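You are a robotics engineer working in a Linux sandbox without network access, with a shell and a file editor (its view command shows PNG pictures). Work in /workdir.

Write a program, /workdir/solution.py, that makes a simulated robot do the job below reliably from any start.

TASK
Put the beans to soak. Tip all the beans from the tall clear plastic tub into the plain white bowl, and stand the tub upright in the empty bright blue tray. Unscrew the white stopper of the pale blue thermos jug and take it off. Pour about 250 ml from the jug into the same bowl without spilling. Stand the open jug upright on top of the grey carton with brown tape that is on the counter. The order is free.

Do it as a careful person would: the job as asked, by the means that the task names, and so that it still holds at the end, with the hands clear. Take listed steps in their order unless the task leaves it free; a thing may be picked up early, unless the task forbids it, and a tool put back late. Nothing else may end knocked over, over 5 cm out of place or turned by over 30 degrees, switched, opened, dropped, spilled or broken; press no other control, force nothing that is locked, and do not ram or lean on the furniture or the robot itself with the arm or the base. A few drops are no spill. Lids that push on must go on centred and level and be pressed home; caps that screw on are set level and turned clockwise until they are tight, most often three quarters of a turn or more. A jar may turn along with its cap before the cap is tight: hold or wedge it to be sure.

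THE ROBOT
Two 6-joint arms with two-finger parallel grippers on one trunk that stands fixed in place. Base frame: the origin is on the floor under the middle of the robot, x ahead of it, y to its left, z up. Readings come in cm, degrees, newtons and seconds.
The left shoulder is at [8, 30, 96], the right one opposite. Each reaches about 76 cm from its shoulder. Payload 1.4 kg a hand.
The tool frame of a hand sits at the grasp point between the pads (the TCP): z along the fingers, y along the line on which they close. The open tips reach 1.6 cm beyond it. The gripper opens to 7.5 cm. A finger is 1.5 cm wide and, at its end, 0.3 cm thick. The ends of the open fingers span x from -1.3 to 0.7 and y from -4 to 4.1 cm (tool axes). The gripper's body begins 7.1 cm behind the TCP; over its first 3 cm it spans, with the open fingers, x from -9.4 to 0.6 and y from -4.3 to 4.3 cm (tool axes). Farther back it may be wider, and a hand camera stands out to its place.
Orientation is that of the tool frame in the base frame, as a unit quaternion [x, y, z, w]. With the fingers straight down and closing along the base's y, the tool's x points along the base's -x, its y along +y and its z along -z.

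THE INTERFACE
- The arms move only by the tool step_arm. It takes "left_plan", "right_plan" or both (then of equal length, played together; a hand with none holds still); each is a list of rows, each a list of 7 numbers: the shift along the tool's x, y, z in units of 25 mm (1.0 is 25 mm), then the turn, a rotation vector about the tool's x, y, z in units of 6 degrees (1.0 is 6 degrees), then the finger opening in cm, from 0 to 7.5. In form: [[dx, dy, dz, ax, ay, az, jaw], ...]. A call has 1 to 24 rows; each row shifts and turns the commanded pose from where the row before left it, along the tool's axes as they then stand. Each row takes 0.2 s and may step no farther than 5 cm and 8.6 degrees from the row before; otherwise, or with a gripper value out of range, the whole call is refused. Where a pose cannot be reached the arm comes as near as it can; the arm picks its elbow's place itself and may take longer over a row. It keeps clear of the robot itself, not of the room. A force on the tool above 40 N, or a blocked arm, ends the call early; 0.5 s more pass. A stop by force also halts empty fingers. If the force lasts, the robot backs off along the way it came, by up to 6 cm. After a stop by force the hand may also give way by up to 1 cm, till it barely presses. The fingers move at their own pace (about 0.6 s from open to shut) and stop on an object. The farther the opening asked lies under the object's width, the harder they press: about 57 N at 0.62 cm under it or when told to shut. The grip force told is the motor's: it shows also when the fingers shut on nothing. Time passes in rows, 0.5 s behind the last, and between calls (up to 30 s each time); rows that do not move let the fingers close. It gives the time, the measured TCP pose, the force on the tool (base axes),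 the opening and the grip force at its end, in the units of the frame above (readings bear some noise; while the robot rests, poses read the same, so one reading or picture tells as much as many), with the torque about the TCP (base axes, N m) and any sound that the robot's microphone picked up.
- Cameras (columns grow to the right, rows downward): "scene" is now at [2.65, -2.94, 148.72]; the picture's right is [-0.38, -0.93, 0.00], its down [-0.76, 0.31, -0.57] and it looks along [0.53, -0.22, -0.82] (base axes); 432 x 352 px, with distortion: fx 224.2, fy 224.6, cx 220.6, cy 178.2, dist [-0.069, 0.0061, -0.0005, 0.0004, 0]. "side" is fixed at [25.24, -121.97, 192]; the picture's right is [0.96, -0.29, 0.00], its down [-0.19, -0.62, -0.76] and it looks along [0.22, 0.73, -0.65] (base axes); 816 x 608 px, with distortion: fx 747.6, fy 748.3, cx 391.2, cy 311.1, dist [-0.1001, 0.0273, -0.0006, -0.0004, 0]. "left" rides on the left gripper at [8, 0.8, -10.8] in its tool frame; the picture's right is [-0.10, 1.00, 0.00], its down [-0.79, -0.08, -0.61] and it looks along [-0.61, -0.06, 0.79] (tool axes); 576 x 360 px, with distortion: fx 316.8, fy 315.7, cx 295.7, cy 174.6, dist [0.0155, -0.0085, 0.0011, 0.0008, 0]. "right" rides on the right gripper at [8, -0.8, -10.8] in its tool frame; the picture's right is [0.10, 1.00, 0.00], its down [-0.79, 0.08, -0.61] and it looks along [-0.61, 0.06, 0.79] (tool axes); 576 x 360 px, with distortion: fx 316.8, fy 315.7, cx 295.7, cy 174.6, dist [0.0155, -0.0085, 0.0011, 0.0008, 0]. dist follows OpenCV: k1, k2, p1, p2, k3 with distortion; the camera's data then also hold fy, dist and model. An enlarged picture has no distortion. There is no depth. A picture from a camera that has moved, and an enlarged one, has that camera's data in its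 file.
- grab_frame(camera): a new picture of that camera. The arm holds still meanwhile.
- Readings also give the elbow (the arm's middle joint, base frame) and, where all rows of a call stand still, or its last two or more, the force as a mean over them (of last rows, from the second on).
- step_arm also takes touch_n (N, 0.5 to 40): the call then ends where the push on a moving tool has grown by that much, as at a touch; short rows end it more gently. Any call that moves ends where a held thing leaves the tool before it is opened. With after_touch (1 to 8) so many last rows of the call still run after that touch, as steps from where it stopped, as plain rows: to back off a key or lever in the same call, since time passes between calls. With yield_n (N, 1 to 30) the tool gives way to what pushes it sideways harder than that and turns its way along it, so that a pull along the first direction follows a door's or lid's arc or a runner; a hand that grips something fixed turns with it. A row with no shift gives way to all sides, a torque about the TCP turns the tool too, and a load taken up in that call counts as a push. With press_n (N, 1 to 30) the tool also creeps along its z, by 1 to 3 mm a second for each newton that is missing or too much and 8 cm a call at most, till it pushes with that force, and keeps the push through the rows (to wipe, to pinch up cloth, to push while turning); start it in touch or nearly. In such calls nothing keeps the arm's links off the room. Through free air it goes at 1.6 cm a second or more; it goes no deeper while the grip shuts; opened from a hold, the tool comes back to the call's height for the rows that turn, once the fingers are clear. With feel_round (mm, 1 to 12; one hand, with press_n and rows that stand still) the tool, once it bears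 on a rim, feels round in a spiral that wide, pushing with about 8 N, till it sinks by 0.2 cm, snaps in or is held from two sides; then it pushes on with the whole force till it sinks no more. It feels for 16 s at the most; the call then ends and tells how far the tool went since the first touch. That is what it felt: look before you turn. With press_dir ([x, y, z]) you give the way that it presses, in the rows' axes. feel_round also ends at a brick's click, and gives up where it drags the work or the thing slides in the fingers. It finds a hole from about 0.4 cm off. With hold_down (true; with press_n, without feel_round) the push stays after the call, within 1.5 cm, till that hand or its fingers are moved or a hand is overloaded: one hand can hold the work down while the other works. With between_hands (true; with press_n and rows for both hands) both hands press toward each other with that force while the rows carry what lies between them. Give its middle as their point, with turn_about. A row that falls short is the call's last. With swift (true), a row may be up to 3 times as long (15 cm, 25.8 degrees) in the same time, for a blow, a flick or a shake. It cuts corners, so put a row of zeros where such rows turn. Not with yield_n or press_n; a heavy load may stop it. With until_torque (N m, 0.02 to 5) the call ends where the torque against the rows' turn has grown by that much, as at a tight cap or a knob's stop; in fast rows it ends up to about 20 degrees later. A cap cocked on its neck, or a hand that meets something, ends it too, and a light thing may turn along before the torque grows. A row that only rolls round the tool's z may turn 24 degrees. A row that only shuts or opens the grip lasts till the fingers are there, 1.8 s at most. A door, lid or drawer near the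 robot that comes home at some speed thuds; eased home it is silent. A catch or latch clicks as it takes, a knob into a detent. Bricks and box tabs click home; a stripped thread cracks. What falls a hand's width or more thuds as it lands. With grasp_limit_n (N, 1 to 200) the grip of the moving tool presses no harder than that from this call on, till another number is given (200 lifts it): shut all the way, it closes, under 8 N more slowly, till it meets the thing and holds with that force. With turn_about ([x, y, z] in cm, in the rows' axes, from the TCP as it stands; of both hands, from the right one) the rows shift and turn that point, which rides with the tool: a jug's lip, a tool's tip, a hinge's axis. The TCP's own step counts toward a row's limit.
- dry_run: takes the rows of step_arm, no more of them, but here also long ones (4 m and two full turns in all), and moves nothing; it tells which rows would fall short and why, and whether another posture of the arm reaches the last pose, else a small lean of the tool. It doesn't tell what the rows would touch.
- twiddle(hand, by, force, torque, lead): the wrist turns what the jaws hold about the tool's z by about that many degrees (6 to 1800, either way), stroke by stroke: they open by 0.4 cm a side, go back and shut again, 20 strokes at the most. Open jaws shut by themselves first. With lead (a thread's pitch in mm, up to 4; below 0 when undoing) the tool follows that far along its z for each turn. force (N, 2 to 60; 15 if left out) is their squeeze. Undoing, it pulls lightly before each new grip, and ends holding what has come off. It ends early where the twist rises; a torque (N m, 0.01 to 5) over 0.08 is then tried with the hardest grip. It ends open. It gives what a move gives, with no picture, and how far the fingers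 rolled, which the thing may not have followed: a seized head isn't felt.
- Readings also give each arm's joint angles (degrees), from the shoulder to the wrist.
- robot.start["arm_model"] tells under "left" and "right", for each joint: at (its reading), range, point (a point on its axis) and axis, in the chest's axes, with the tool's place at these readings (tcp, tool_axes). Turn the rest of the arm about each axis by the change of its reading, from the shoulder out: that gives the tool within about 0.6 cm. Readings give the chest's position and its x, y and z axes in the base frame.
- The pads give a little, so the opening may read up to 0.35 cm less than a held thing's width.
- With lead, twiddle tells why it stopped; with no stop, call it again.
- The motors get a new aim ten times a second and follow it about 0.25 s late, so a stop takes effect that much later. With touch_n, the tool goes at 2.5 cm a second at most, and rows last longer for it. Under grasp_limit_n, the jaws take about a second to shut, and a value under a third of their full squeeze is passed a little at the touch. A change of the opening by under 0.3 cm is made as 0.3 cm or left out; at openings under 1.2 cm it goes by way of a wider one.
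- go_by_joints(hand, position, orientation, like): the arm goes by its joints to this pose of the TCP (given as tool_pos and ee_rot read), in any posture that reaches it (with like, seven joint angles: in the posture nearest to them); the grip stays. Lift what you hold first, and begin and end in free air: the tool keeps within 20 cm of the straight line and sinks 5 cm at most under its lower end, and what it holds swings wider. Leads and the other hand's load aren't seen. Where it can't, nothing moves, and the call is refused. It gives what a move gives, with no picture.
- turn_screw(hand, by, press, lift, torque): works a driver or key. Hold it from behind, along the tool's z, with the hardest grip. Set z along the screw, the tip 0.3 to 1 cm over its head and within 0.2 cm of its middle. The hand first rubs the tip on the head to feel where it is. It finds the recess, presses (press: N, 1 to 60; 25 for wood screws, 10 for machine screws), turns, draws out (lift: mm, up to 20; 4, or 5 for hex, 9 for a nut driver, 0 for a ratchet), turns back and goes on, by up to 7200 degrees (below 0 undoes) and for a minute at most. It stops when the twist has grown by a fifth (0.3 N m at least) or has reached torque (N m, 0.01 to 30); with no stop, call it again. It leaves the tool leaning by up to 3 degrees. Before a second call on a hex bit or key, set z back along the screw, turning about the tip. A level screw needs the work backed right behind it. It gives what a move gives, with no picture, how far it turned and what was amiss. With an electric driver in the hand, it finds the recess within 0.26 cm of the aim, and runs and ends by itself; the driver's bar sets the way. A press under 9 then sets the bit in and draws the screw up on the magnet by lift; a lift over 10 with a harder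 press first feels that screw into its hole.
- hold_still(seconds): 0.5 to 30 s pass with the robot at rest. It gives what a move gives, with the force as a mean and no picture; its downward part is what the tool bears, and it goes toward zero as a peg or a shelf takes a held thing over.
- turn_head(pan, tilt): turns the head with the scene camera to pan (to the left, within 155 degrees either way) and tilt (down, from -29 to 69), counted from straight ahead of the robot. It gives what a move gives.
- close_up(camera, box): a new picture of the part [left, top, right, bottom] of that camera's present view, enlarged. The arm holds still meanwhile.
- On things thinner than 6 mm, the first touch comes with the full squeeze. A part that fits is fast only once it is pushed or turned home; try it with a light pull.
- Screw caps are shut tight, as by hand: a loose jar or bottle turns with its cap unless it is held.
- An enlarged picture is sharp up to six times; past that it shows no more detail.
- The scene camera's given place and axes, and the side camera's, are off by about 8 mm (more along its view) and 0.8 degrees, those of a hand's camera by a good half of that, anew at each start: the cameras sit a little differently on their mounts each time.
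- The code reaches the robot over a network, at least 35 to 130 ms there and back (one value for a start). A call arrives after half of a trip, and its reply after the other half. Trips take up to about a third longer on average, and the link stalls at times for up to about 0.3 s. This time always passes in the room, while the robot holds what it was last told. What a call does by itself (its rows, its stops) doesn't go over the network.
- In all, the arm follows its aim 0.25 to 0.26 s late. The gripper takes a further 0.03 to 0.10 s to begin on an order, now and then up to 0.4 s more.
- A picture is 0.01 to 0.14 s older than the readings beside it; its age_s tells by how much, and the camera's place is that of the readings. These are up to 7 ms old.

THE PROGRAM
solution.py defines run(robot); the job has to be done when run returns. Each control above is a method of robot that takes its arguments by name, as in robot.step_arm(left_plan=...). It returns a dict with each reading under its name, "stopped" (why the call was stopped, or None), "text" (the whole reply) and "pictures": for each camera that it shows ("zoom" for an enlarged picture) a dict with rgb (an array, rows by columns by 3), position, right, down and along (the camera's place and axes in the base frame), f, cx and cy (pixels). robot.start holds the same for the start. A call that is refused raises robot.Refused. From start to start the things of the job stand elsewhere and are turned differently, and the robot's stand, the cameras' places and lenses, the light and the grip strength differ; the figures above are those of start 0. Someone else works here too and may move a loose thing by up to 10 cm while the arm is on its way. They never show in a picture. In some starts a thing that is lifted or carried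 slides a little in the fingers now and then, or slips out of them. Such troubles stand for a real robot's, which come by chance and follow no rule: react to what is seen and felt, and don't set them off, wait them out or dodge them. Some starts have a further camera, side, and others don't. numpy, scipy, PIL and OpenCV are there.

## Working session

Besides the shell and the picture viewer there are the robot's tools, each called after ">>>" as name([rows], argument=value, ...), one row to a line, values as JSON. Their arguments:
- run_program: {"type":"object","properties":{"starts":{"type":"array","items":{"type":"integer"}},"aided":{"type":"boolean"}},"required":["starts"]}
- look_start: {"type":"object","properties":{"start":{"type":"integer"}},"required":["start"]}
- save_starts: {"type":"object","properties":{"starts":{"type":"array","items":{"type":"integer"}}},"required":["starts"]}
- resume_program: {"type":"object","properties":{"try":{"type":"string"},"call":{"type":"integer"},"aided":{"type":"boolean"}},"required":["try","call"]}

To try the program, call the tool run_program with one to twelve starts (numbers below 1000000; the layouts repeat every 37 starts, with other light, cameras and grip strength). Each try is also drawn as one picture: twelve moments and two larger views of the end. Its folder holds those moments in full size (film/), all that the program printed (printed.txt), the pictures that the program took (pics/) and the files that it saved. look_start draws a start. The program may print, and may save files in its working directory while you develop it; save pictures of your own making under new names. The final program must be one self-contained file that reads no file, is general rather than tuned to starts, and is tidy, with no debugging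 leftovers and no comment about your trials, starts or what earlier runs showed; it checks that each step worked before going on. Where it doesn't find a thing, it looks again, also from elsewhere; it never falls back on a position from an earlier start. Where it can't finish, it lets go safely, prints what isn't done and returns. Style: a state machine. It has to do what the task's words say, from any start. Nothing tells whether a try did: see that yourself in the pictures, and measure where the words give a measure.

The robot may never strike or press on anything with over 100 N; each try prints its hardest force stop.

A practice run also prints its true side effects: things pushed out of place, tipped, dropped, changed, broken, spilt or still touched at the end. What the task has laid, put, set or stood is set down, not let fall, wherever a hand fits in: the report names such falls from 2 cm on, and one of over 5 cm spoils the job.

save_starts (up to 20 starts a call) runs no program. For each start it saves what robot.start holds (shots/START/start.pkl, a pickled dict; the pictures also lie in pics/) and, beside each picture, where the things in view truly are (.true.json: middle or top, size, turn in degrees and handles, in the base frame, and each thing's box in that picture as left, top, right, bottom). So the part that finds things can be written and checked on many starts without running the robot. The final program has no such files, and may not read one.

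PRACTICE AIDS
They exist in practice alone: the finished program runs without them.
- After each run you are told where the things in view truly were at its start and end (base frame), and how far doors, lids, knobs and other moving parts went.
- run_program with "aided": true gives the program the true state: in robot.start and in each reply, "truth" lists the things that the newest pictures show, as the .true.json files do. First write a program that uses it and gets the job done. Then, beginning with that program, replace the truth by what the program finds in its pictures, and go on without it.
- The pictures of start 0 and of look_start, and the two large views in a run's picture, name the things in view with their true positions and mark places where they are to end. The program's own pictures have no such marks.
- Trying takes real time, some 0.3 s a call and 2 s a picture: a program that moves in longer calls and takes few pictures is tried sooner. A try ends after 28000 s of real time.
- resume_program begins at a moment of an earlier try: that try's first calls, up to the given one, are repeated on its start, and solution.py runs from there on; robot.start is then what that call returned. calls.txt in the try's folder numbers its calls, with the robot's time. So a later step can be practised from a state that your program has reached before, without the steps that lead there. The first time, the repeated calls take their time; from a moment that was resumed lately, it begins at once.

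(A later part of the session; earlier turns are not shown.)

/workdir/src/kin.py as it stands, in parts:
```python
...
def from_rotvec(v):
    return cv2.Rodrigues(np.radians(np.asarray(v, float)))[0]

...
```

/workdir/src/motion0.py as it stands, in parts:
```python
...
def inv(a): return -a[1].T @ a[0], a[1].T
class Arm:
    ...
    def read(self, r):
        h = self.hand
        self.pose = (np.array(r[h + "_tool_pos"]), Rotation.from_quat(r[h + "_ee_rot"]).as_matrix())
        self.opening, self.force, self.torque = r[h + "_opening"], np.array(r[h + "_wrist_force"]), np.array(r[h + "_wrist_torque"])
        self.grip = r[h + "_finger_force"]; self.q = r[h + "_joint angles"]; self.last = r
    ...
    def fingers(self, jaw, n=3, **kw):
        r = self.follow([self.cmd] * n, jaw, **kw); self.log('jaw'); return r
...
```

View /workdir/pics/m.png

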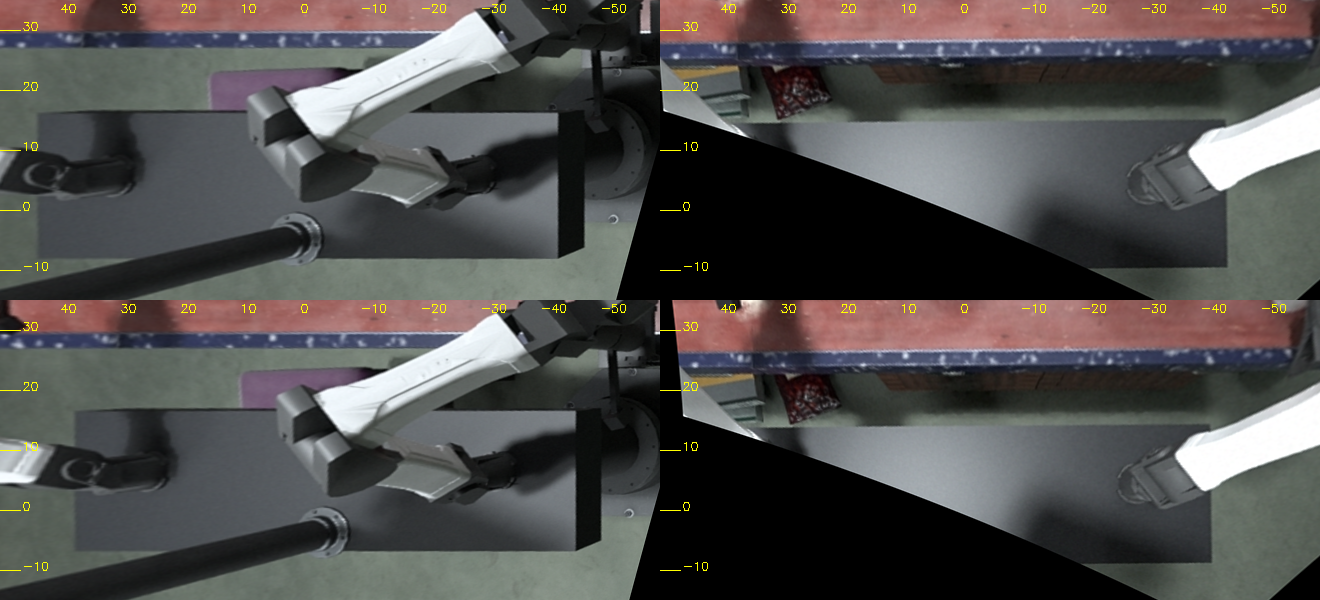

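```bash
cd /workdir; mkdir -p old; mv e?.py t?.py old/; mv src/motion0.py old/; cp src/kin.py old/kin.py
cat > src/10_head.py <<'E'
"""Put the beans to soak.

The left hand turns the thermos jug by its stopper and then holds it by its handle, while the right
hand unscrews the stopper and sets it down. The left hand pours until the head camera sees 250 ml in
the bowl and stands the jug on the carton. The right hand tips the beans in and stands the tub in
the tray.

Lengths are in cm, angles in degrees, forces in newtons. Poses are 4 x 4 matrices in the base frame;
most functions take stacks of them, so that many ways to move are weighed at once.
"""
import math
from dataclasses import dataclass, replace

import cv2
import numpy as np
from scipy.spatial.transform import Rotation

COUNTER = 85.0
COUNTER_EDGE = 28.0

# Round things as (radius, height) profiles over their foot.
JUG_PROFILE = [(6.5, 0.0), (6.5, 17.0), (3.2, 21.7), (3.2, 24.2)]
JUG_LIP = (4.0, 0.0, 24.2)
HANDLE_REACH, HANDLE_RADIUS, HANDLE_LOW, HANDLE_HIGH = 11.65, 0.85, 6.5, 16.2
KNOB_RADIUS, KNOB_TOP = 1.8, 26.6
STOPPER_RADIUS, STOPPER_HEIGHT = 2.45, 4.6
TUB_PROFILE = [(3.1, 0.0), (3.8, 11.0)]
BOWL_RADIUS, BOWL_HEIGHT = 9.5, 8.5
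CARTON_SIZE = (26.0, 16.0, 9.0)
TRAY_SIZE, TRAY_FLOOR = (24.3, 31.4, 7.5), (17.9, 25.0, 0.3)

WANTED_ML = 250.0


class Setback(Exception):
    """A step did not work out; the state machine decides what to try next."""


E
cat > src/20_geometry.py <<'E'
# ---------------------------------------------------------------- geometry

X, Y, Z = np.eye(3)


def vector(x, y, z):
    return np.stack(np.broadcast_arrays(x, y, z), -1).astype(float)


def heading(deg):
    return vector(np.cos(np.radians(deg)), np.sin(np.radians(deg)), 0.0)


def bearing(v):
    return np.degrees(np.arctan2(v[..., 1], v[..., 0]))


def wrap(deg):
    return (deg + 180.0) % 360.0 - 180.0


def length(v):
    return np.linalg.norm(v, axis=-1)


def dot(a, b):
    return np.sum(a * b, axis=-1)


def scaled(factor, v):
    return np.asarray(factor, float)[..., None] * v


def grid(*axes):
    """Every combination of the values, as one flat array for each axis."""
    return [a.ravel() for a in np.meshgrid(*axes, indexing="ij")]


def shift(v):
    v = np.asarray(v, float)
    pose = np.tile(np.eye(4), v.shape[:-1] + (1, 1))
    pose[..., :3, 3] = v
    return pose


def twist(v):
    v = np.asarray(v, float)
    pose = np.tile(np.eye(4), v.shape[:-1] + (1, 1))
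    turns = Rotation.from_rotvec(v.reshape(-1, 3), degrees=True).as_matrix()
    pose[..., :3, :3] = turns.reshape(v.shape[:-1] + (3, 3))
    return pose


def spin(axis, deg):
    return twist(scaled(deg, axis))


def aim(point, yaw, pitch):
    """A tool pose with the fingers along yaw, pitch degrees downward, and the camera underneath."""
    return shift(point) @ spin(Z, yaw) @ spin(Y, 90.0 + np.asarray(pitch))


def origin(pose):
    return pose[..., :3, 3]


def rotvec(pose):
    turns = Rotation.from_matrix(pose[..., :3, :3].reshape(-1, 3, 3))
    return turns.as_rotvec(degrees=True).reshape(pose.shape[:-2] + (3,))


def inverse(pose):
    return np.linalg.inv(pose)


def carried(pose, points):
    """The points (n x 3) of a body that stands at each of the poses."""
    return points @ np.swapaxes(pose[..., :3, :3], -1, -2) + origin(pose)[..., None, :]


def yaw_of(tool):
    return bearing(tool[..., :3, 1]) - 90.0


def backed(tool, back, up=0.0):
    """The tool pose drawn back level, and raised."""
    return shift(scaled(up, Z) - scaled(back, heading(yaw_of(tool)))) @ tool


def blend(a, b, t):
    """Poses on the straight way from a to b, at the fractions t."""
    a, b = a[..., None, :, :], b[..., None, :, :]
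    poses = a @ twist(scaled(t, rotvec(inverse(a) @ b)))
    poses[..., :3, 3] = origin(a) + scaled(t, origin(b) - origin(a))
    return poses


def fractions(n):
    return np.arange(1, n + 1) / n


def steps_between(a, b, cm, deg):
    return max(1, math.ceil(max(length(origin(b) - origin(a)) / cm, length(rotvec(inverse(a) @ b)) / deg)))


def ring(radius, height, n=12):
    return radius * heading(np.arange(n) * 360.0 / n) + height * Z


def radius_at(profile, height):
    radii, heights = np.transpose(profile)
    return np.interp(height, heights, radii)


def skin(profile, spacing=3.0):
    """Points all over a round thing."""
    top = profile[-1][1]
    heights = np.linspace(0.0, top, math.ceil(top / spacing) + 1)
    return np.vstack([ring(radius_at(profile, h), h, 8) for h in heights])


E
cat > src/30_room.py <<'E'
# ---------------------------------------------------------------- the things and the room they take

@dataclass
class Thing:
    """Where a thing's foot stands. The jug's yaw is the way its spout points, opposite the handle."""
    at: np.ndarray
    yaw: float = 0.0

    @property
    def pose(self):
        return shift(self.at) @ spin(Z, self.yaw)


def solid(middle, low, high, radius=0.0, half=(0.0, 0.0), yaw=0.0):
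    """An upright box with rounded edges; with a radius alone, a cylinder."""
    return [middle[0], middle[1], low, high, radius, half[0], half[1], math.radians(yaw)]


def solids_of(name, thing):
    at, foot, ahead = thing.at, thing.at[2], heading(thing.yaw)
    if name == "jug":
        return [solid(at, foot, foot + 19.0, 6.5), solid(at, foot, foot + 24.2, 4.5),
                solid(at, foot, foot + KNOB_TOP, STOPPER_RADIUS),
                solid(at - 9.0 * ahead, foot + 5.6, foot + 17.1, HANDLE_RADIUS, (2.65, 0.0), thing.yaw)]
    if name == "carton":
        return [solid(at, foot, foot + CARTON_SIZE[2], half=np.divide(CARTON_SIZE[:2], 2), yaw=thing.yaw)]
    if name == "tray":
        walls = []
        for side in range(4):
            outer, inner, span = TRAY_SIZE[side % 2] / 2, TRAY_FLOOR[side % 2] / 2, TRAY_SIZE[1 - side % 2] / 2
            yaw = thing.yaw + 90.0 * side
            walls.append(solid(at + (0.75 * outer + 0.25 * inner) * heading(yaw), foot, foot + TRAY_SIZE[2],
                               half=((outer - inner) / 4, span), yaw=yaw))
        return walls
    radius, height = {"bowl": (BOWL_RADIUS, BOWL_HEIGHT), "tub": TUB_PROFILE[-1],
                      "stopper": (STOPPER_RADIUS, STOPPER_HEIGHT)}[name]
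    return [solid(at, foot, foot + height, radius)]


def gap(points, solids):
    """How far each point is from the nearest of the solids; below zero inside one."""
    x, y, z = np.moveaxis(np.asarray(points, np.float32), -1, 0)
    nearest = np.full(x.shape, 99.0, np.float32)
    for mx, my, low, high, radius, hx, hy, yaw in np.asarray(solids, np.float32).reshape(-1, 8):
        u = abs((x - mx) * np.cos(yaw) + (y - my) * np.sin(yaw)) - hx
        v = abs((y - my) * np.cos(yaw) - (x - mx) * np.sin(yaw)) - hy
        side = np.sqrt(np.maximum(u, 0) ** 2 + np.maximum(v, 0) ** 2) + np.minimum(np.maximum(u, v), 0) - radius
        over = np.maximum(low - z, z - high)
        away = np.sqrt(np.maximum(side, 0) ** 2 + np.maximum(over, 0) ** 2) + np.minimum(np.maximum(side, over), 0)
        nearest = np.minimum(nearest, away)
    return nearest


FURNITURE = [solid((70.0, 0.0), 0.0, COUNTER, half=(45.0, 150.0))]
TRUNK = [solid((3.0, 0.0), 0.0, 86.5, half=(12.5, 42.5)), solid((-5.0, 0.0), 0.0, 160.0, 3.0)]
ARM_BASES = [solid((6.0, y), 0.0, 100.0, 6.0) for y in (-30.0, 30.0)]

JUG_POINTS = np.vstack([skin(JUG_PROFILE), [JUG_LIP],
                        vector(*grid([-HANDLE_REACH - HANDLE_RADIUS, -9.0], [0.0], [5.6, 11.0, 17.1]))])
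TUB_POINTS = skin(TUB_PROFILE)
STOPPER_POINTS = skin([(STOPPER_RADIUS, 0.0), (STOPPER_RADIUS, STOPPER_HEIGHT)])


def hand_points(jaw):
    """Points on the fingers, the gripper's body and the camera, in the tool frame."""
    half = jaw / 2
    outline = [(0.7, half + 0.3, 1.6), (-0.7, half + 0.3, 1.6), (0.7, half + 0.9, -1.5), (-3.3, half + 0.9, -1.5),
               (0.7, half + 1.5, -4.3), (-5.8, half + 1.5, -4.3), (0.7, 4.3, -7.1), (-4.4, 4.3, -7.1),
               (-9.4, 4.3, -7.1), (0.7, 4.3, -10.1), (-4.4, 4.3, -10.1), (-9.4, 4.3, -10.1), (0.7, 1.4, -7.1),
               (9.7, 2.9, -9.5), (11.1, 2.9, -11.3), (7.8, 2.9, -13.9), (5.0, 2.0, -12.5)]
    return np.vstack([outline, np.multiply(outline, (1.0, -1.0, 1.0))])


@dataclass
class Load:
    """What a hand holds: the thing's pose in the tool frame, its points, its weight and where that acts."""
    pose: np.ndarray
    points: np.ndarray
    weight: float = 0.0
    centre: tuple = (0.0, 0.0, 0.0)

    def tool_at(self, pose):
        return pose @ inverse(self.pose)


NO_LOAD = Load(np.eye(4), np.zeros((0, 3)))


E
cat > src/40_linkage.py <<'E'
# ---------------------------------------------------------------- the arm's build, and planning with it

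UPPER_ARM, FOREARM, FOREARM_BEND, WRIST, HAND, CRANK = 26.4, 25.22, 13.76, 7.42, 16.6, 4.45
JOINT_LOW = np.array([-148.0, -88.0, FOREARM_BEND + 6.0, -88.0, 2.0, -118.0])
JOINT_HIGH = np.array([173.0, 118.0, 175.0, 88.0, 178.0, 118.0])
STIFFNESS = np.array([80.0, 80.0, 80.0, 12.0, 12.0, 12.0])     # N m per radian
SAG_LIMIT = np.array([7.2, 7.2, 7.2, 15.0, 15.0, 15.0])        # with more, the robot takes the arm for blocked
LINK_RADIUS = 3.5


def shortfall(value, wanted):
    return np.maximum(1.0 - value / wanted, 0.0) ** 2


class Linkage:
    """Kinematics of one arm, and the cost of moving it through given poses."""

    def __init__(self, hand):
        self.hand = hand
        self.side = 1.0 if hand == "left" else -1.0
        self.root = np.array([6.0, 30.0 * self.side, 96.0])

    def solve(self, tool):
        """Joint angles for tool poses; out of reach, the elbow comes out straight."""
        x, z = tool[..., :3, 0], tool[..., :3, 2]
        hub = origin(tool) - HAND * z - CRANK * x - self.root
        yaw = bearing(hub)
        out, across = heading(yaw), heading(yaw + 90.0)
        pitch = (np.arctan2(dot(z, out), z[..., 2]) + np.pi / 2) % (2 * np.pi) - np.pi / 2
        far, high = dot(hub, out) - 2.0 - WRIST * np.sin(pitch), hub[..., 2] - WRIST * np.cos(pitch)
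        fold = np.clip((far ** 2 + high ** 2 - UPPER_ARM ** 2 - FOREARM ** 2) / (2 * UPPER_ARM * FOREARM), -1, 1)
        bend = np.arccos(fold)
        lean = np.arctan2(far, high) - np.arctan2(FOREARM * np.sin(bend), UPPER_ARM + FOREARM * fold)
        level = np.cross(across, scaled(np.sin(pitch), out) + scaled(np.cos(pitch), Z))
        roll = np.degrees(np.arctan2(dot(np.cross(level, x), z), dot(level, x)))
        swing = np.degrees(np.arcsin(np.clip(dot(z, across), -1, 1)))
        shoulder, elbow = np.degrees(lean), np.degrees(bend) + FOREARM_BEND
        return np.stack([-self.side * yaw, shoulder, elbow, wrap(np.degrees(pitch) - shoulder - elbow),
                         90.0 + self.side * swing, -self.side * roll], -1)

    def place(self, q):
        """The tool's pose at these joint angles, with a point on each joint's axis and the axis itself."""
        q = np.moveaxis(q, -1, 0)
        plane = spin(Z, -self.side * q[0])
        out, across = plane[..., :3, 0], plane[..., :3, 1]

        def along(deg):
            return scaled(np.sin(np.radians(deg)), out) + scaled(np.cos(np.radians(deg)), Z)

        shoulder = self.root + 2.0 * out
        elbow = shoulder + UPPER_ARM * along(q[1])
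        wrist = elbow + FOREARM * along(q[1] + q[2] - FOREARM_BEND)
        hub = wrist + WRIST * along(q[1] + q[2] + q[3])
        link = shift(hub) @ plane @ spin(Y, q[1] + q[2] + q[3])
        tool = link @ spin(X, -self.side * (q[4] - 90.0)) @ spin(Z, -self.side * q[5]) @ shift((CRANK, 0.0, HAND))
        points = np.stack(np.broadcast_arrays(self.root, shoulder, elbow, wrist, hub, hub), -2)
        axes = np.stack(np.broadcast_arrays(-self.side * Z, across, across, across, -self.side * link[..., :3, 0],
                                            -self.side * tool[..., :3, 2]), -2)
        return tool, points, axes

    def sag(self, q, load):
        """How far the soft joints give under each newton of the load's weight."""
        tool, points, axes = self.place(q)
        centre = carried(tool @ load.pose, np.array([load.centre]))
        return np.degrees(dot(axes, np.cross((centre - points) / 100.0, Z)) / STIFFNESS)

    def links(self, q):
        """Middles of the balls that enclose the arm from the elbow to the gripper's body."""
        tool, points, axes = self.place(q)
        elbow, wrist, hub = points[..., 2, :], points[..., 3, :], points[..., 4, :]
        motor = hub + 6.0 * self.side * axes[..., 4, :]
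        forearm = [elbow + t * (wrist - elbow) for t in np.linspace(0.0, 1.0, 5)]
        return np.stack(forearm + [hub, motor, hub + 4.0 * tool[..., :3, 2]], -2)

    def as_solids(self, tool, jaw):
        balls = [(p, LINK_RADIUS) for p in self.links(self.solve(tool))]
        balls += [(p, 1.0) for p in carried(tool, hand_points(jaw))]
        return [solid(p, p[2] - r, p[2] + r, r) for p, r in balls]

    def clearance(self, tools, solids, jaw, load=NO_LOAD):
        """The least gap of arm, hand and load from the solids, at each pose."""
        points = np.vstack([hand_points(jaw), carried(load.pose, load.points)])
        hand = gap(carried(tools, points), solids + TRUNK + ARM_BASES).min(-1)
        return np.minimum(hand, gap(self.links(self.solve(tools)), solids + TRUNK).min(-1) - LINK_RADIUS)

    def strain(self, tools, load=NO_LOAD):
        """A cost for each pose: zero in comfort, 1 at a joint's limit, infinite beyond."""
        q = self.solve(tools)
        sag = self.sag(q, load) * load.weight if load.weight else np.zeros(6)
        slack = np.minimum(np.minimum(q, q + sag) - JOINT_LOW, JOINT_HIGH - np.maximum(q, q + sag)).min(-1)
        spare = (SAG_LIMIT - abs(sag)).min(-1)
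        return np.where((slack > 0) & (spare > 0), shortfall(slack, 18.0) + shortfall(spare, 2.0), np.inf)

    def cost(self, paths, solids, jaw, load=NO_LOAD, margin=3.0, least=0.5):
        """A cost for each path (a row of tool poses): its worst strain and its narrowest gap."""
        cost = self.strain(paths, load).max(-1)
        fit = np.isfinite(cost)
        if fit.any():
            room = self.clearance(paths[fit], solids, jaw, load).min(-1)
            cost[fit] += np.where(room > least, 2.0 * shortfall(room, margin), np.inf)
        return cost

    def sweep(self, a, b, n):
        """Poses from a to b that swing round the arm's root."""
        turns = [bearing(origin(pose) - self.root) for pose in (a, b)]
        flat = [spin(Z, -turn) @ shift(-self.root) @ pose for turn, pose in zip(turns, (a, b))]
        t = fractions(n)
        return shift(self.root) @ spin(Z, scaled(turns[0], 1 - t) + scaled(turns[1], t)) @ blend(*flat, t)

    def route(self, a, b, solids, jaw, load=NO_LOAD):
        """A clear way from a to b: up and in as far as needed, across, and out and down."""
        def stations(pose):
            rise, draw = grid([0.0, 3.0, 7.0, 12.0, 18.0, 26.0], [0.0, 8.0, 18.0])
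            return shift(scaled(rise, Z) - scaled(draw, heading(bearing(origin(pose) - self.root)))) @ pose

        def toll(legs, least):
            strain = self.strain(legs, load).max(-1)
            room = self.clearance(legs, solids, jaw, load)
            way = length(np.diff(origin(legs), axis=-2)).sum(-1)
            return strain + way / 40.0 + np.where(room.min(-1) > least, 6.0 * shortfall(room, 5.0).mean(-1), np.inf)

        least = np.minimum(self.clearance(np.stack([a, b]), solids, jaw, load) - 0.4, 1.5)
        first, last = stations(a), stations(b)
        leave, arrive = toll(self.sweep(a, first, 5), least[0]), toll(self.sweep(b, last, 5), least[1])
        i, j = grid(np.flatnonzero(np.isfinite(leave)), np.flatnonzero(np.isfinite(arrive)))
        costs = leave[i] + arrive[j] + toll(self.sweep(first[i], last[j], 14), least.min()) if len(i) else []
        best = cheapest(costs, f"no clear way for the {self.hand} arm")
        stops = [a, first[i[best]], last[j[best]], b]
        return np.concatenate([self.sweep(p, q, steps_between(p, q, 2.0, 4.0)) for p, q in zip(stops, stops[1:])])


def cheapest(costs, complaint):
    if not np.isfinite(costs).any():
        raise Setback(complaint)
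    return int(np.argmin(costs))


E
cat > src/50_plans.py <<'E'
# ---------------------------------------------------------------- plans for the single steps

KNOB_GRIP, HANDLE_GRIP = KNOB_TOP - 0.5, 11.5          # heights of the TCP over the jug's foot
KNOB_JAW, HANDLE_JAW, WIDE_JAW = 6.0, 5.0, 7.5
STAND_OFF = 8.0
JUG_WEIGHT, JUG_CENTRE = 12.0, (0.0, 0.0, 8.0)
TUB_WEIGHT, TUB_LIP = 1.5, (TUB_PROFILE[-1][0], 0.0, TUB_PROFILE[-1][1])
JUG_TILTS = np.arange(45.0, 106.0, 5.0)
TUB_TILTS = np.arange(40.0, 141.0, 10.0)


def reaching(grasp, rise=1.0):
    """The poses by which a hand comes to a grasp, the grasp last."""
    return backed(grasp[..., None, :, :], STAND_OFF * np.array([1.0, 0.5, 0.0]), rise * np.array([1.0, 0.0, 0.0]))


def knob_grasp(foot, yaw, pitch):
    return aim(foot + KNOB_GRIP * Z, yaw, pitch) @ shift(0.3 * Z)


def handle_grasp(jug):
    """The fingers take the upright bar of the handle from the side, with the jug to their right."""
    return jug @ aim((-HANDLE_REACH, 0.0, HANDLE_GRIP), 90.0, 10.0) @ shift(1.5 * Z)


def jug_load(jug, tool, weight=JUG_WEIGHT):
    return Load(inverse(tool) @ jug, JUG_POINTS, weight, JUG_CENTRE)


def longest_run(fit):
    """Length and end of the longest run of True along the last axis."""
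    runs = np.zeros(fit.shape, int)
    for k in range(fit.shape[-1]):
        runs[..., k] = (runs[..., k - 1] + 1) * fit[..., k]
    return runs.max(-1), runs.argmax(-1)


def hold_cost(left, right, at, yaw, solids):
    """How ill the jug stands there for the left hand to hold and lift it and the right to unscrew it."""
    jug = shift(at) @ spin(Z, yaw)
    grasp = handle_grasp(jug)
    cost = left.cost(reaching(grasp), solids + FURNITURE, HANDLE_JAW, margin=2.5, least=1.0)
    lifted = shift(scaled([1.0, 12.0], Z)) @ grasp[:, None]
    cost += left.strain(lifted, jug_load(jug[0], grasp[0], JUG_WEIGHT + 1.0)).max(-1)
    turns = bearing(at - right.root)[:, None] + np.arange(-60.0, 61.0, 5.0)
    fit = right.strain(knob_grasp(at[:, None], turns, 10.0)) < 0.5
    fit &= wrap(turns - yaw[:, None] - 120.0) > 0
    stroke = 5.0 * (longest_run(fit)[0] - 1)
    return cost + np.where(stroke >= 50.0, 6.0 * shortfall(stroke, 90.0), np.inf)


def plan_jug_move(left, right, jug, solids, free):
    """A way to carry the jug by its knob towards a good stand: the grasp and the jug's poses."""
    x, y, swing = grid(np.arange(COUNTER_EDGE + 9.0, 60.0, 2.5), jug.at[1] + np.arange(-35.0, 36.0, 2.5),
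                       np.arange(-40.0, 21.0, 15.0))
    at = vector(x, y, COUNTER)
    yaw = bearing(at - left.root) + swing - 70.0
    room = gap(carried(shift(at) @ spin(Z, yaw), JUG_POINTS), solids).min(-1)
    keep = (room > 2.5) & free(at, 7.5)
    at, yaw = at[keep], yaw[keep]
    cost = hold_cost(left, right, at, yaw, solids) + shortfall(room[keep], 6.0) + length(at - jug.at) / 60.0
    turn = wrap(yaw - jug.yaw)
    at, turn, cost = np.vstack([at, at]), np.append(turn, turn - 360.0 * np.sign(turn)), np.tile(cost, 2)
    cost += 0.6 * np.ceil(abs(turn) / 110.0) + abs(turn) / 400.0
    t = np.linspace(0.0, 1.0, 11)
    for k in np.argsort(cost)[:min(400, np.isfinite(cost).sum())]:
        moves = math.ceil(abs(turn[k]) / 110.0) or 1
        for lead in (1.0, 2.0):
            feet = jug.at + scaled(np.minimum(lead * t, 1.0), at[k] - jug.at) + 1.5 * Z
            path = shift(feet) @ spin(Z, jug.yaw + turn[k] / moves * t ** lead)
            rest = shift(feet[-1]) @ spin(Z, jug.yaw + turn[k] * np.linspace(1.0 / moves, 1.0, 11))
            room = gap(carried(np.concatenate([path, rest]), JUG_POINTS), solids).min(-1)
            if room.min() < min(2.0, room[0] - 0.3):
                continue
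            yaws, pitches = grid(bearing(jug.at - left.root) + np.arange(-90.0, 91.0, 7.5), [15.0, 25.0, 35.0])
            grasps = knob_grasp(jug.at, yaws, pitches)
            tools = path @ (inverse(jug.pose) @ grasps)[:, None]
            hung = Load(np.eye(4), NO_LOAD.points, JUG_WEIGHT + 1.0)
            costs = (left.cost(reaching(grasps), solids + solids_of("jug", jug)[3:], KNOB_JAW)
                     + left.cost(tools, solids, KNOB_JAW, hung) + left.strain(backed(tools[:, -1], 5.0, 2.0)))
            if costs.min() < 1.5:
                return grasps[np.argmin(costs)], path
    raise Setback("found no way to turn the jug's handle towards the left hand")


def plan_strokes(right, foot, solids):
    """The pitch and the first and last yaw of the right hand's strokes on the knob."""
    pitches = np.array([20.0, 15.0, 10.0, 5.0])
    yaws = bearing(foot - right.root) + np.arange(-70.0, 71.0, 4.0)
    tools = knob_grasp(foot, yaws, pitches[:, None])
    paths = np.stack([tools, backed(tools, 0.0, 3.0)], -3)
    count, end = longest_run(right.cost(paths, solids, KNOB_JAW, margin=4.0) < 0.5)
    best = int(np.argmax(np.minimum(count, 23)))
    if count[best] < 9:
        raise Setback("the right hand has no room to turn the stopper")
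    spare = max(count[best] - 25, 0) // 2
    return pitches[best], yaws[end[best] - count[best] + 1 + spare], yaws[end[best] - spare]


def plan_stopper_place(right, load, solids, free):
    """The tool pose that stands the stopper on a bare part of the counter, away from the work."""
    x, y, swing, pitch = grid(np.arange(COUNTER_EDGE + 6.0, 60.0, 4.0), np.arange(-74.0, 20.0, 4.0),
                              [-30.0, 0.0, 30.0], [33.0])
    at = vector(x, y, COUNTER)
    room = gap(at + Z, solids)
    keep = (room > 6.0) & free(at, 5.0)
    at, room = at[keep], room[keep]
    tools = aim(at, bearing(at - right.root) + swing[keep], pitch[keep])
    lowest = carried(tools @ load.pose, load.points)[..., 2].min(-1)
    tools = shift(scaled(COUNTER - lowest, Z)) @ tools
    paths = backed(tools[:, None], np.array([0.0, 0.0, 4.0]), np.array([0.0, 8.0, 4.0]))
    costs = right.cost(paths, solids, KNOB_JAW, load, margin=5.0) + 2.0 * shortfall(room, 20.0)
    return tools[cheapest(costs, "found no place for the stopper")]


def pouring(arm, load, lip, spot, yaw, tilts, roll, solids, jaw, margin):
    """Tool poses that tilt the held vessel towards yaw with its lip over the spot, as low as is safe."""
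    yaw, roll = np.asarray(yaw)[..., None], np.asarray(roll)[..., None]
    vessel = shift(spot[..., None, :]) @ spin(Z, yaw) @ spin(Y, tilts) @ shift(np.negative(lip)) @ spin(Z, roll)
    tools = load.tool_at(vessel)
    for _ in range(5):
        tools[..., 2, 3] += np.maximum(margin - arm.clearance(tools, solids, jaw, load), 0.0)
    return tools


def plan_pour(left, load, bowl, solids, eye):
    """Tool poses for the jug at each of JUG_TILTS, which leave the bowl in the head camera's sight."""
    yaws = np.arange(-170.0, -39.0, 5.0)
    spots = bowl.at + (BOWL_HEIGHT + 4.0) * Z - 2.5 * heading(yaws)
    tools = pouring(left, load, JUG_LIP, spots, yaws, JUG_TILTS, 0.0, solids + FURNITURE, 2.0, 3.0)
    hidden = shortfall(abs(wrap(yaws + 180.0 - bearing(eye - bowl.at))), 95.0)
    height = tools[..., 2, 3].mean(-1)
    costs = left.cost(tools, solids, 2.0, load) + 6.0 * hidden + (height - height.min()) / 5.0
    return tools[cheapest(costs, "the left hand cannot pour into the bowl")]


def plan_jug_place(left, load, carton, solids):
    """The tool pose that stands the jug on the carton, as near its middle as the arm reaches."""
    u, v, swing = grid(np.arange(-6.0, 6.1, 1.5), [-1.0, 0.0, 1.0], np.arange(-40.0, 61.0, 10.0))
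    at = carried(carton.pose, vector(u, v, CARTON_SIZE[2]))
    tools = load.tool_at(shift(at) @ spin(Z, bearing(at - left.root) + swing - 90.0))
    costs = (left.strain(backed(tools[:, None], 0.0, np.array([0.0, 4.0])), load).max(-1)
             + left.cost(reaching(tools), solids + FURNITURE, HANDLE_JAW, margin=2.5)
             + (u / 7.0) ** 2 + (v / 1.5) ** 2)
    return tools[cheapest(costs, "the left hand does not reach the carton")]


def tub_grasp(foot, yaw, pitch):
    """The fingers take the tub from the side, as low as the camera under them allows."""
    camera = -carried(aim(np.zeros(3), 0.0, pitch), hand_points(WIDE_JAW))[..., 2].min(-1)
    return aim(foot + scaled(np.maximum(camera + 1.2, 4.5), Z), yaw, pitch)


def tub_load(tub, tool, weight=TUB_WEIGHT):
    return Load(inverse(tool) @ tub, TUB_POINTS, weight, (0.0, 0.0, 3.0))


def tipping_options(right, load, bowl, solids):
    """Paths that tip the tub over the bowl, with their costs. The tub's yaw is that of the fingers."""
    swing, roll = grid(np.arange(-90.0, 91.0, 10.0), [-120.0, -105.0, -90.0, -75.0, 75.0, 90.0, 105.0, 120.0])
    yaws = bearing(bowl.at - right.root) + swing - roll
    spots = bowl.at + (BOWL_HEIGHT + 1.5) * Z - 2.0 * heading(yaws)
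    tools = pouring(right, load, TUB_LIP, spots, yaws, TUB_TILTS, roll, solids + FURNITURE, WIDE_JAW, 1.8)
    fall = carried(tools @ load.pose, load.points)[..., 2].min(-1)[:, TUB_TILTS >= 90.0].mean(-1) - spots[:, 2]
    return tools, right.cost(tools, solids + FURNITURE, WIDE_JAW, load, margin=1.5) + fall / 4.0


def tray_options(right, load, tray, solids):
    """Tool poses that stand the tub on the tray's floor, with their costs."""
    u, v, swing, lean = grid(np.linspace(-1.0, 1.0, 7), np.linspace(-1.0, 1.0, 9), [-20.0, 0.0, 20.0],
                             [0.0, 4.0, 8.0, 12.0])
    half = np.divide(TRAY_FLOOR[:2], 2) - TUB_PROFILE[0][0]
    at = carried(tray.pose, vector(u * half[0], v * half[1], TRAY_FLOOR[2]))
    wall = np.minimum((1 - abs(u)) * half[0], (1 - abs(v)) * half[1])
    tools = load.tool_at(shift(at + scaled(lean / 18.0, Z)) @ spin(Z, bearing(at - right.root) + swing) @ spin(Y, -lean))
    paths = backed(tools[:, None], np.array([0.0, 0.0, 5.0]), np.array([0.0, 9.5, 3.0]))
    costs = right.cost(paths, solids + FURNITURE, WIDE_JAW, margin=2.0, least=0.2)
    return tools, costs + 1.5 * shortfall(wall, 3.5) + (lean / 12.0) ** 2


def plan_tub_grasp(right, tub, uses, solids):
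    """The grasp on the tub that is best for taking it and for all the uses (functions of the load)."""
    options, totals = [], []
    for pitch in (22.0, 27.0, 32.0, 38.0, 45.0, 55.0):
        grasps = tub_grasp(tub.at, bearing(tub.at - right.root) + np.arange(-90.0, 91.0, 7.5), pitch)
        paths = np.concatenate([reaching(grasps, 2.0), backed(grasps, 0.0, 6.0)[:, None]], 1)
        costs = right.cost(paths, solids, WIDE_JAW, margin=4.0, least=1.0)
        load = tub_load(shift(tub.at), tub_grasp(tub.at, 0.0, pitch))
        options.append(grasps[np.argmin(costs)])
        totals.append(costs.min() + sum(use(load)[1].min() for use in uses) + (load.pose[0, 3] - 4.0) / 6.0)
    return options[cheapest(totals, "found no grasp on the tub")]


E
cat > layouts.py <<'E'
import pickle,json,glob,numpy as np
def lay(i):
    s=pickle.load(open(f'/workdir/shots/{i}/start.pkl','rb')); T={}
    for f in glob.glob(f'/workdir/shots/{i}/pics/*.true.json'):
        for t in json.load(open(f))['things']: T[t['name']]=t
    return s,T
E
cat > src/95_truth.py <<'E'
def things_from(T):
    out = {}
    foot = lambda t: np.array([*t.get('centre', t.get('top'))[:2], COUNTER])
    for name, key in (('bean tub', 'tub'), ('noodle bowl', 'bowl'), ('spare straw carton', 'carton'), ('blue tray', 'tray')):
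        if name in T: out[key] = Thing(foot(T[name]), T[name].get('yaw', 0.0))
    if 'thermos jug' in T:
        j = T['thermos jug']; out['jug'] = Thing(foot(j) - 3.0 * heading(j['yaw']), wrap(j['yaw'] + 180.0))
        out['jug'].at[2] = j['centre'][2] - 12.1
    return out
E
cat > t_plan.py <<'E'
import time,sys
exec(''.join(open(f'src/{n}.py').read() for n in ['10_head','20_geometry','30_room','40_linkage','50_plans','95_truth']))
from layouts import lay
np.set_printoptions(precision=1,suppress=True)
L,R=Linkage('left'),Linkage('right')
free=lambda at,r: np.ones(len(at),bool)
for i in map(int,sys.argv[1:]) if sys.argv[1:] else range(37):
    s,T=lay(i); th=things_from(T); t0=time.time()
    S=lambda *skip:[x for n,t in th.items() if n not in skip for x in solids_of(n,t)]
    o=f'{i}: '
    try:
        for k in range(5):
            j=th['jug']; c=hold_cost(L,R,j.at[None],np.array([j.yaw]),S('jug'))[0]
            o+=f'jug {j.at[:2]} {j.yaw:.0f} c{c:.1f} '
            if c<1.2: break
            g,path=plan_jug_move(L,R,j,S('jug'),free)
            th['jug']=Thing(np.array([*origin(path[-1])[:2],85]),bearing(path[-1][:3,0]))
        j=th['jug']; g=handle_grasp(j.pose)
        st=plan_strokes(R,j.at,S('jug')+solids_of('jug',j)[3:]+L.as_solids(g,2)); o+='strokes %.0f %.0f'%(st[0],st[2]-st[1])
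        kg=knob_grasp(j.at,0,st[0]); sl=Load(inverse(kg)@shift(j.at+22*Z),STOPPER_POINTS)
        sp=plan_stopper_place(R,sl,S(),free); th['stopper']=Thing(np.array([*origin(sp)[:2],85])); o+=f' stop {origin(sp)[:2]}'
        ld=jug_load(j.pose,g,13.)
        p=plan_pour(L,ld,th['bowl'],S('jug'),np.array([2.6,0,149.])); o+=' pour %.0f'%bearing((p[0]@ld.pose)[:3,2])
        L.route(backed(g,0,3),backed(p[0],0,6),S('jug')+FURNITURE,2,ld)
        ld.weight=10.5
        c=plan_jug_place(L,ld,th['carton'],S('jug')); o+=f' cart {origin(inverse(th["carton"].pose)@c@ld.pose)[:2]}'
        L.route(backed(p[0],0,6),backed(c,0,4),S('jug')+FURNITURE,2,ld)
        jp=c@ld.pose; th['jug']=Thing(origin(jp),bearing(jp[:3,0]))
        g=plan_tub_grasp(R,th['tub'],[lambda l:tipping_options(R,l,th['bowl'],S('tub')),lambda l:tray_options(R,l,th['tray'],S('tub'))],S('tub'))
        ld=tub_load(shift(th['tub'].at)@spin(Z,yaw_of(g)),g)
        o+=' tub p%.0f sw%.0f'%(np.degrees(np.arcsin(-g[2,2])),yaw_of(g)-bearing(origin(g)-R.root))
        a,b=tipping_options(R,ld,th['bowl'],S('tub')); k=np.argmin(b); o+=' tip %.1f'%b[k]+f' q{R.solve(a[k,-1])[3:]}'
        R.route(backed(g,0,5),a[k,0],S('tub')+FURNITURE,7.5,ld)
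        a2,b=tray_options(R,ld,th['tray'],S('tub')); k2=np.argmin(b); o+=' tray %.1f'%b[k2]
        R.route(a[k,0],backed(a2[k2],0,9.5),S('tub')+FURNITURE,7.5,ld)
    except Setback as e: o+=' !!! '+str(e)
    print(o,'t%.0f'%(time.time()-t0))
E
python t_plan.py
```

```text
0: jug [46.3  0.1] -72 cinf jug [44.5  0.1] -118 c0.0 strokes 20 100 stop [ 58. -66.] !!! the left hand cannot pour into the bowl t0
1: jug [41.5  6. ] -128 c0.0 strokes 20 100 stop [ 34. -74.] pour -115 cart [-0.  0.] !!! found no grasp on the tub t1
2: jug [43.1  2.4] -160 c0.0 strokes 20 100 stop [ 34. -74.] pour -130 cart [0. 0.] !!! found no grasp on the tub t1
3: jug [38.4  6.8] 110 cinf jug [37.   6.8] -147 c0.0 strokes 20 100 stop [ 34. -74.] pour -125 cart [-0. -0.] !!! found no grasp on the tub t1
4: jug [40.2 13.3] -127 c0.0 strokes 20 100 stop [ 34. -74.] pour -125 cart [0. 0.] !!! found no grasp on the tub t1
5: jug [45.7 15.8] -76 cinf jug [44.5 15.8] -115 c0.0 strokes 10 100 stop [ 34. -74.] pour -130 cart [0. 0.] !!! found no grasp on the tub t1
6: jug [51.3 25.1] -1 cinf jug [44.5 20.1] -109 c0.0 strokes 5 92 stop [ 34. -74.] pour -135 cart [ 4.5 -0. ] !!! found no grasp on the tub t1
7: jug [40.3  9.6] -11 cinf jug [44.5  9.6] -108 c0.0 strokes 20 100 stop [ 34. -74.] pour -120 cart [-3. -0.] !!! found no grasp on the tub t1
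8: jug [37.7 -7.3] 147 cinf jug [37.  -7.3] -160 c0.0 strokes 20 100 stop [46. 18.] !!! the left hand cannot pour into the bowl t0
9: jug [39. 18.] 129 cinf jug [42. 18.] -128 c0.0 strokes 10 100 stop [ 34. -74.] pour -105 cart [0. 0.] !!! found no grasp on the tub t1
10: jug [36.8 17.8] -61 cinf jug [37.  17.8] -132 c0.0 strokes 15 100 stop [ 34. -74.] pour -100 cart [-0. -0.] !!! found no grasp on the tub t1
11: jug [46.6 16.9] -110 c0.0 strokes 5 100 stop [ 34. -74.] pour -105 cart [-0. -0.] !!! found no grasp on the tub t1
12: jug [45.5 -0.2] 125 cinf jug [44.5 -0.2] -148 c0.0 strokes 20 100 stop [ 34. -74.] pour -130 cart [ 0. -0.] !!! found no grasp on the tub t1
13: jug [56.   3.5] -41 cinf jug [54.5  3.5] -124 c0.0 strokes 15 92 stop [ 34. -74.] pour -110 cart [1.5 0. ] !!! found no grasp on the tub t1
14: jug [46.4 20.3] 45 cinf jug [44.5 20.3] -32 cinf jug [44.5 20.3] -109 c0.0 strokes 5 92 stop [ 34. -74.] pour -130 cart [0. 0.] !!! found no grasp on the tub t1
15: jug [44.  21.9] 111 cinf jug [42.  21.9] 174 cinf jug [42.  21.9] -123 c0.0 strokes 5 92 stop [ 34. -74.] pour -100 cart [0. 0.] !!! found no grasp on the tub t1
16: jug [48.9 17.3] -175 cinf jug [47.  17.3] -127 c0.0 strokes 5 100 stop [ 34. -74.] pour -130 cart [-3.  0.] !!! found no grasp on the tub t1
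17: jug [53.4 11.9] 89 cinf jug [49.5 11.9] 158 cinf jug [49.5 11.9] -133 c0.0 strokes 10 100 stop [ 34. -74.] pour -115 cart [3. 0.] !!! found no grasp on the tub t1
18: jug [39.4 14.1] -1 cinf jug [47.  14.1] -101 c0.1 strokes 10 100 stop [ 34. -74.] pour -130 cart [0. 0.] !!! found no grasp on the tub t1
19: jug [43.7 17.4] -56 cinf jug [44.5 17.4] -113 c0.0 strokes 10 92 stop [ 34. -74.] pour -90 cart [ 0. -0.] !!! found no grasp on the tub t1
20: jug [35.4 25.5] -178 cinf jug [37.  25.5] -118 c0.0 strokes 5 92 stop [ 34. -74.] pour -120 cart [-0.  0.] !!! found no grasp on the tub t1
21: jug [44.2 50.6] 115 cinf jug [37.  25.6] 178 cinf jug [37.  25.6] -118 c0.0 strokes 5 92 stop [ 34. -74.] pour -105 cart [-0.  0.] !!! found no grasp on the tub t1
22: jug [46.4 14.4] -42 cinf jug [47.  14.4] -116 c0.0 strokes 10 100 stop [ 34. -74.] pour -125 cart [0. 0.] !!! found no grasp on the tub t1
23: jug [43.3 27.5] -27 cinf jug [42.  22.5] -107 c0.0 strokes 5 92 stop [ 34. -74.] pour -100 cart [-0. -0.] !!! found no grasp on the tub t1
24: jug [44.9 30.1] 123 cinf jug [42.  22.6] -179 cinf jug [42.  22.6] -122 c0.0 strokes 5 92 stop [ 34. -74.] pour -120 cart [-0. -0.] !!! found no grasp on the tub t1
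25: jug [53.4 12.2] 80 cinf jug [49.5 12.2] 154 cinf jug [49.5 12.2] -132 c0.0 strokes 10 92 stop [ 34. -74.] pour -115 cart [-0.  0.] !!! found no grasp on the tub t1
26: jug [54.3 20. ] -36 cinf jug [47.  17.5] -112 c0.0 strokes 5 92 stop [ 34. -74.] pour -115 cart [-0.  0.] !!! found no grasp on the tub t1
27: jug [49.4 24.5] 102 cinf jug [44.5 19.5] 168 cinf jug [44.5 19.5] -125 c0.0 strokes 5 100 stop [ 34. -74.] pour -135 cart [0. 0.] !!! found no grasp on the tub t1
28: jug [45.1 25.1] -72 cinf jug [42.  22.6] -107 c0.0 strokes 5 92 stop [ 34. -74.] pour -115 cart [ 0. -0.] !!! found no grasp on the tub t1
29: jug [39.8 19.9] -150 c0.3 strokes 10 100 stop [ 34. -74.] pour -115 cart [-3.  0.] !!! found no grasp on the tub t1
30: jug [49.7 10.3] 80 cinf jug [49.5 10.3] 153 cinf jug [49.5 10.3] -134 c0.0 strokes 15 92 stop [ 34. -74.] pour -130 cart [-0. -0.] !!! found no grasp on the tub t1
31: jug [41.7 19.6] -54 cinf jug [42.  19.6] -111 c0.0 strokes 10 92 stop [ 34. -74.] pour -125 cart [-1.5  0. ] !!! found no grasp on the tub t1
32: jug [ 36.4 -15.2] -105 cinf jug [ 37.  -15.2] -136 c0.0 strokes 20 100 stop [34. 14.] !!! the left hand cannot pour into the bowl t0
33: jug [42.6 14.7] 79 cinf jug [42.  14.7] 161 cinf jug [42.  14.7] -118 c0.0 strokes 15 100 stop [ 34. -74.] pour -135 cart [-0.  0.] !!! found no grasp on the tub t1
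34: jug [36.7 -6.4] -111 cinf jug [37.  -6.4] -130 c0.0 strokes 20 100 stop [34. 18.] !!! the left hand cannot pour into the bowl t0
35: jug [46.8 35.2] 144 cinf jug [39.5 25.2] -160 cinf jug [39.5 22.7] -122 c0.0 strokes 5 100 stop [ 34. -74.] pour -125 cart [-3.  0.] !!! found no grasp on the tub t2
36: jug [39.8 21.3] -133 c0.0 strokes 10 92 stop [ 34. -74.] !!! the left hand cannot pour into the bowl t0
```

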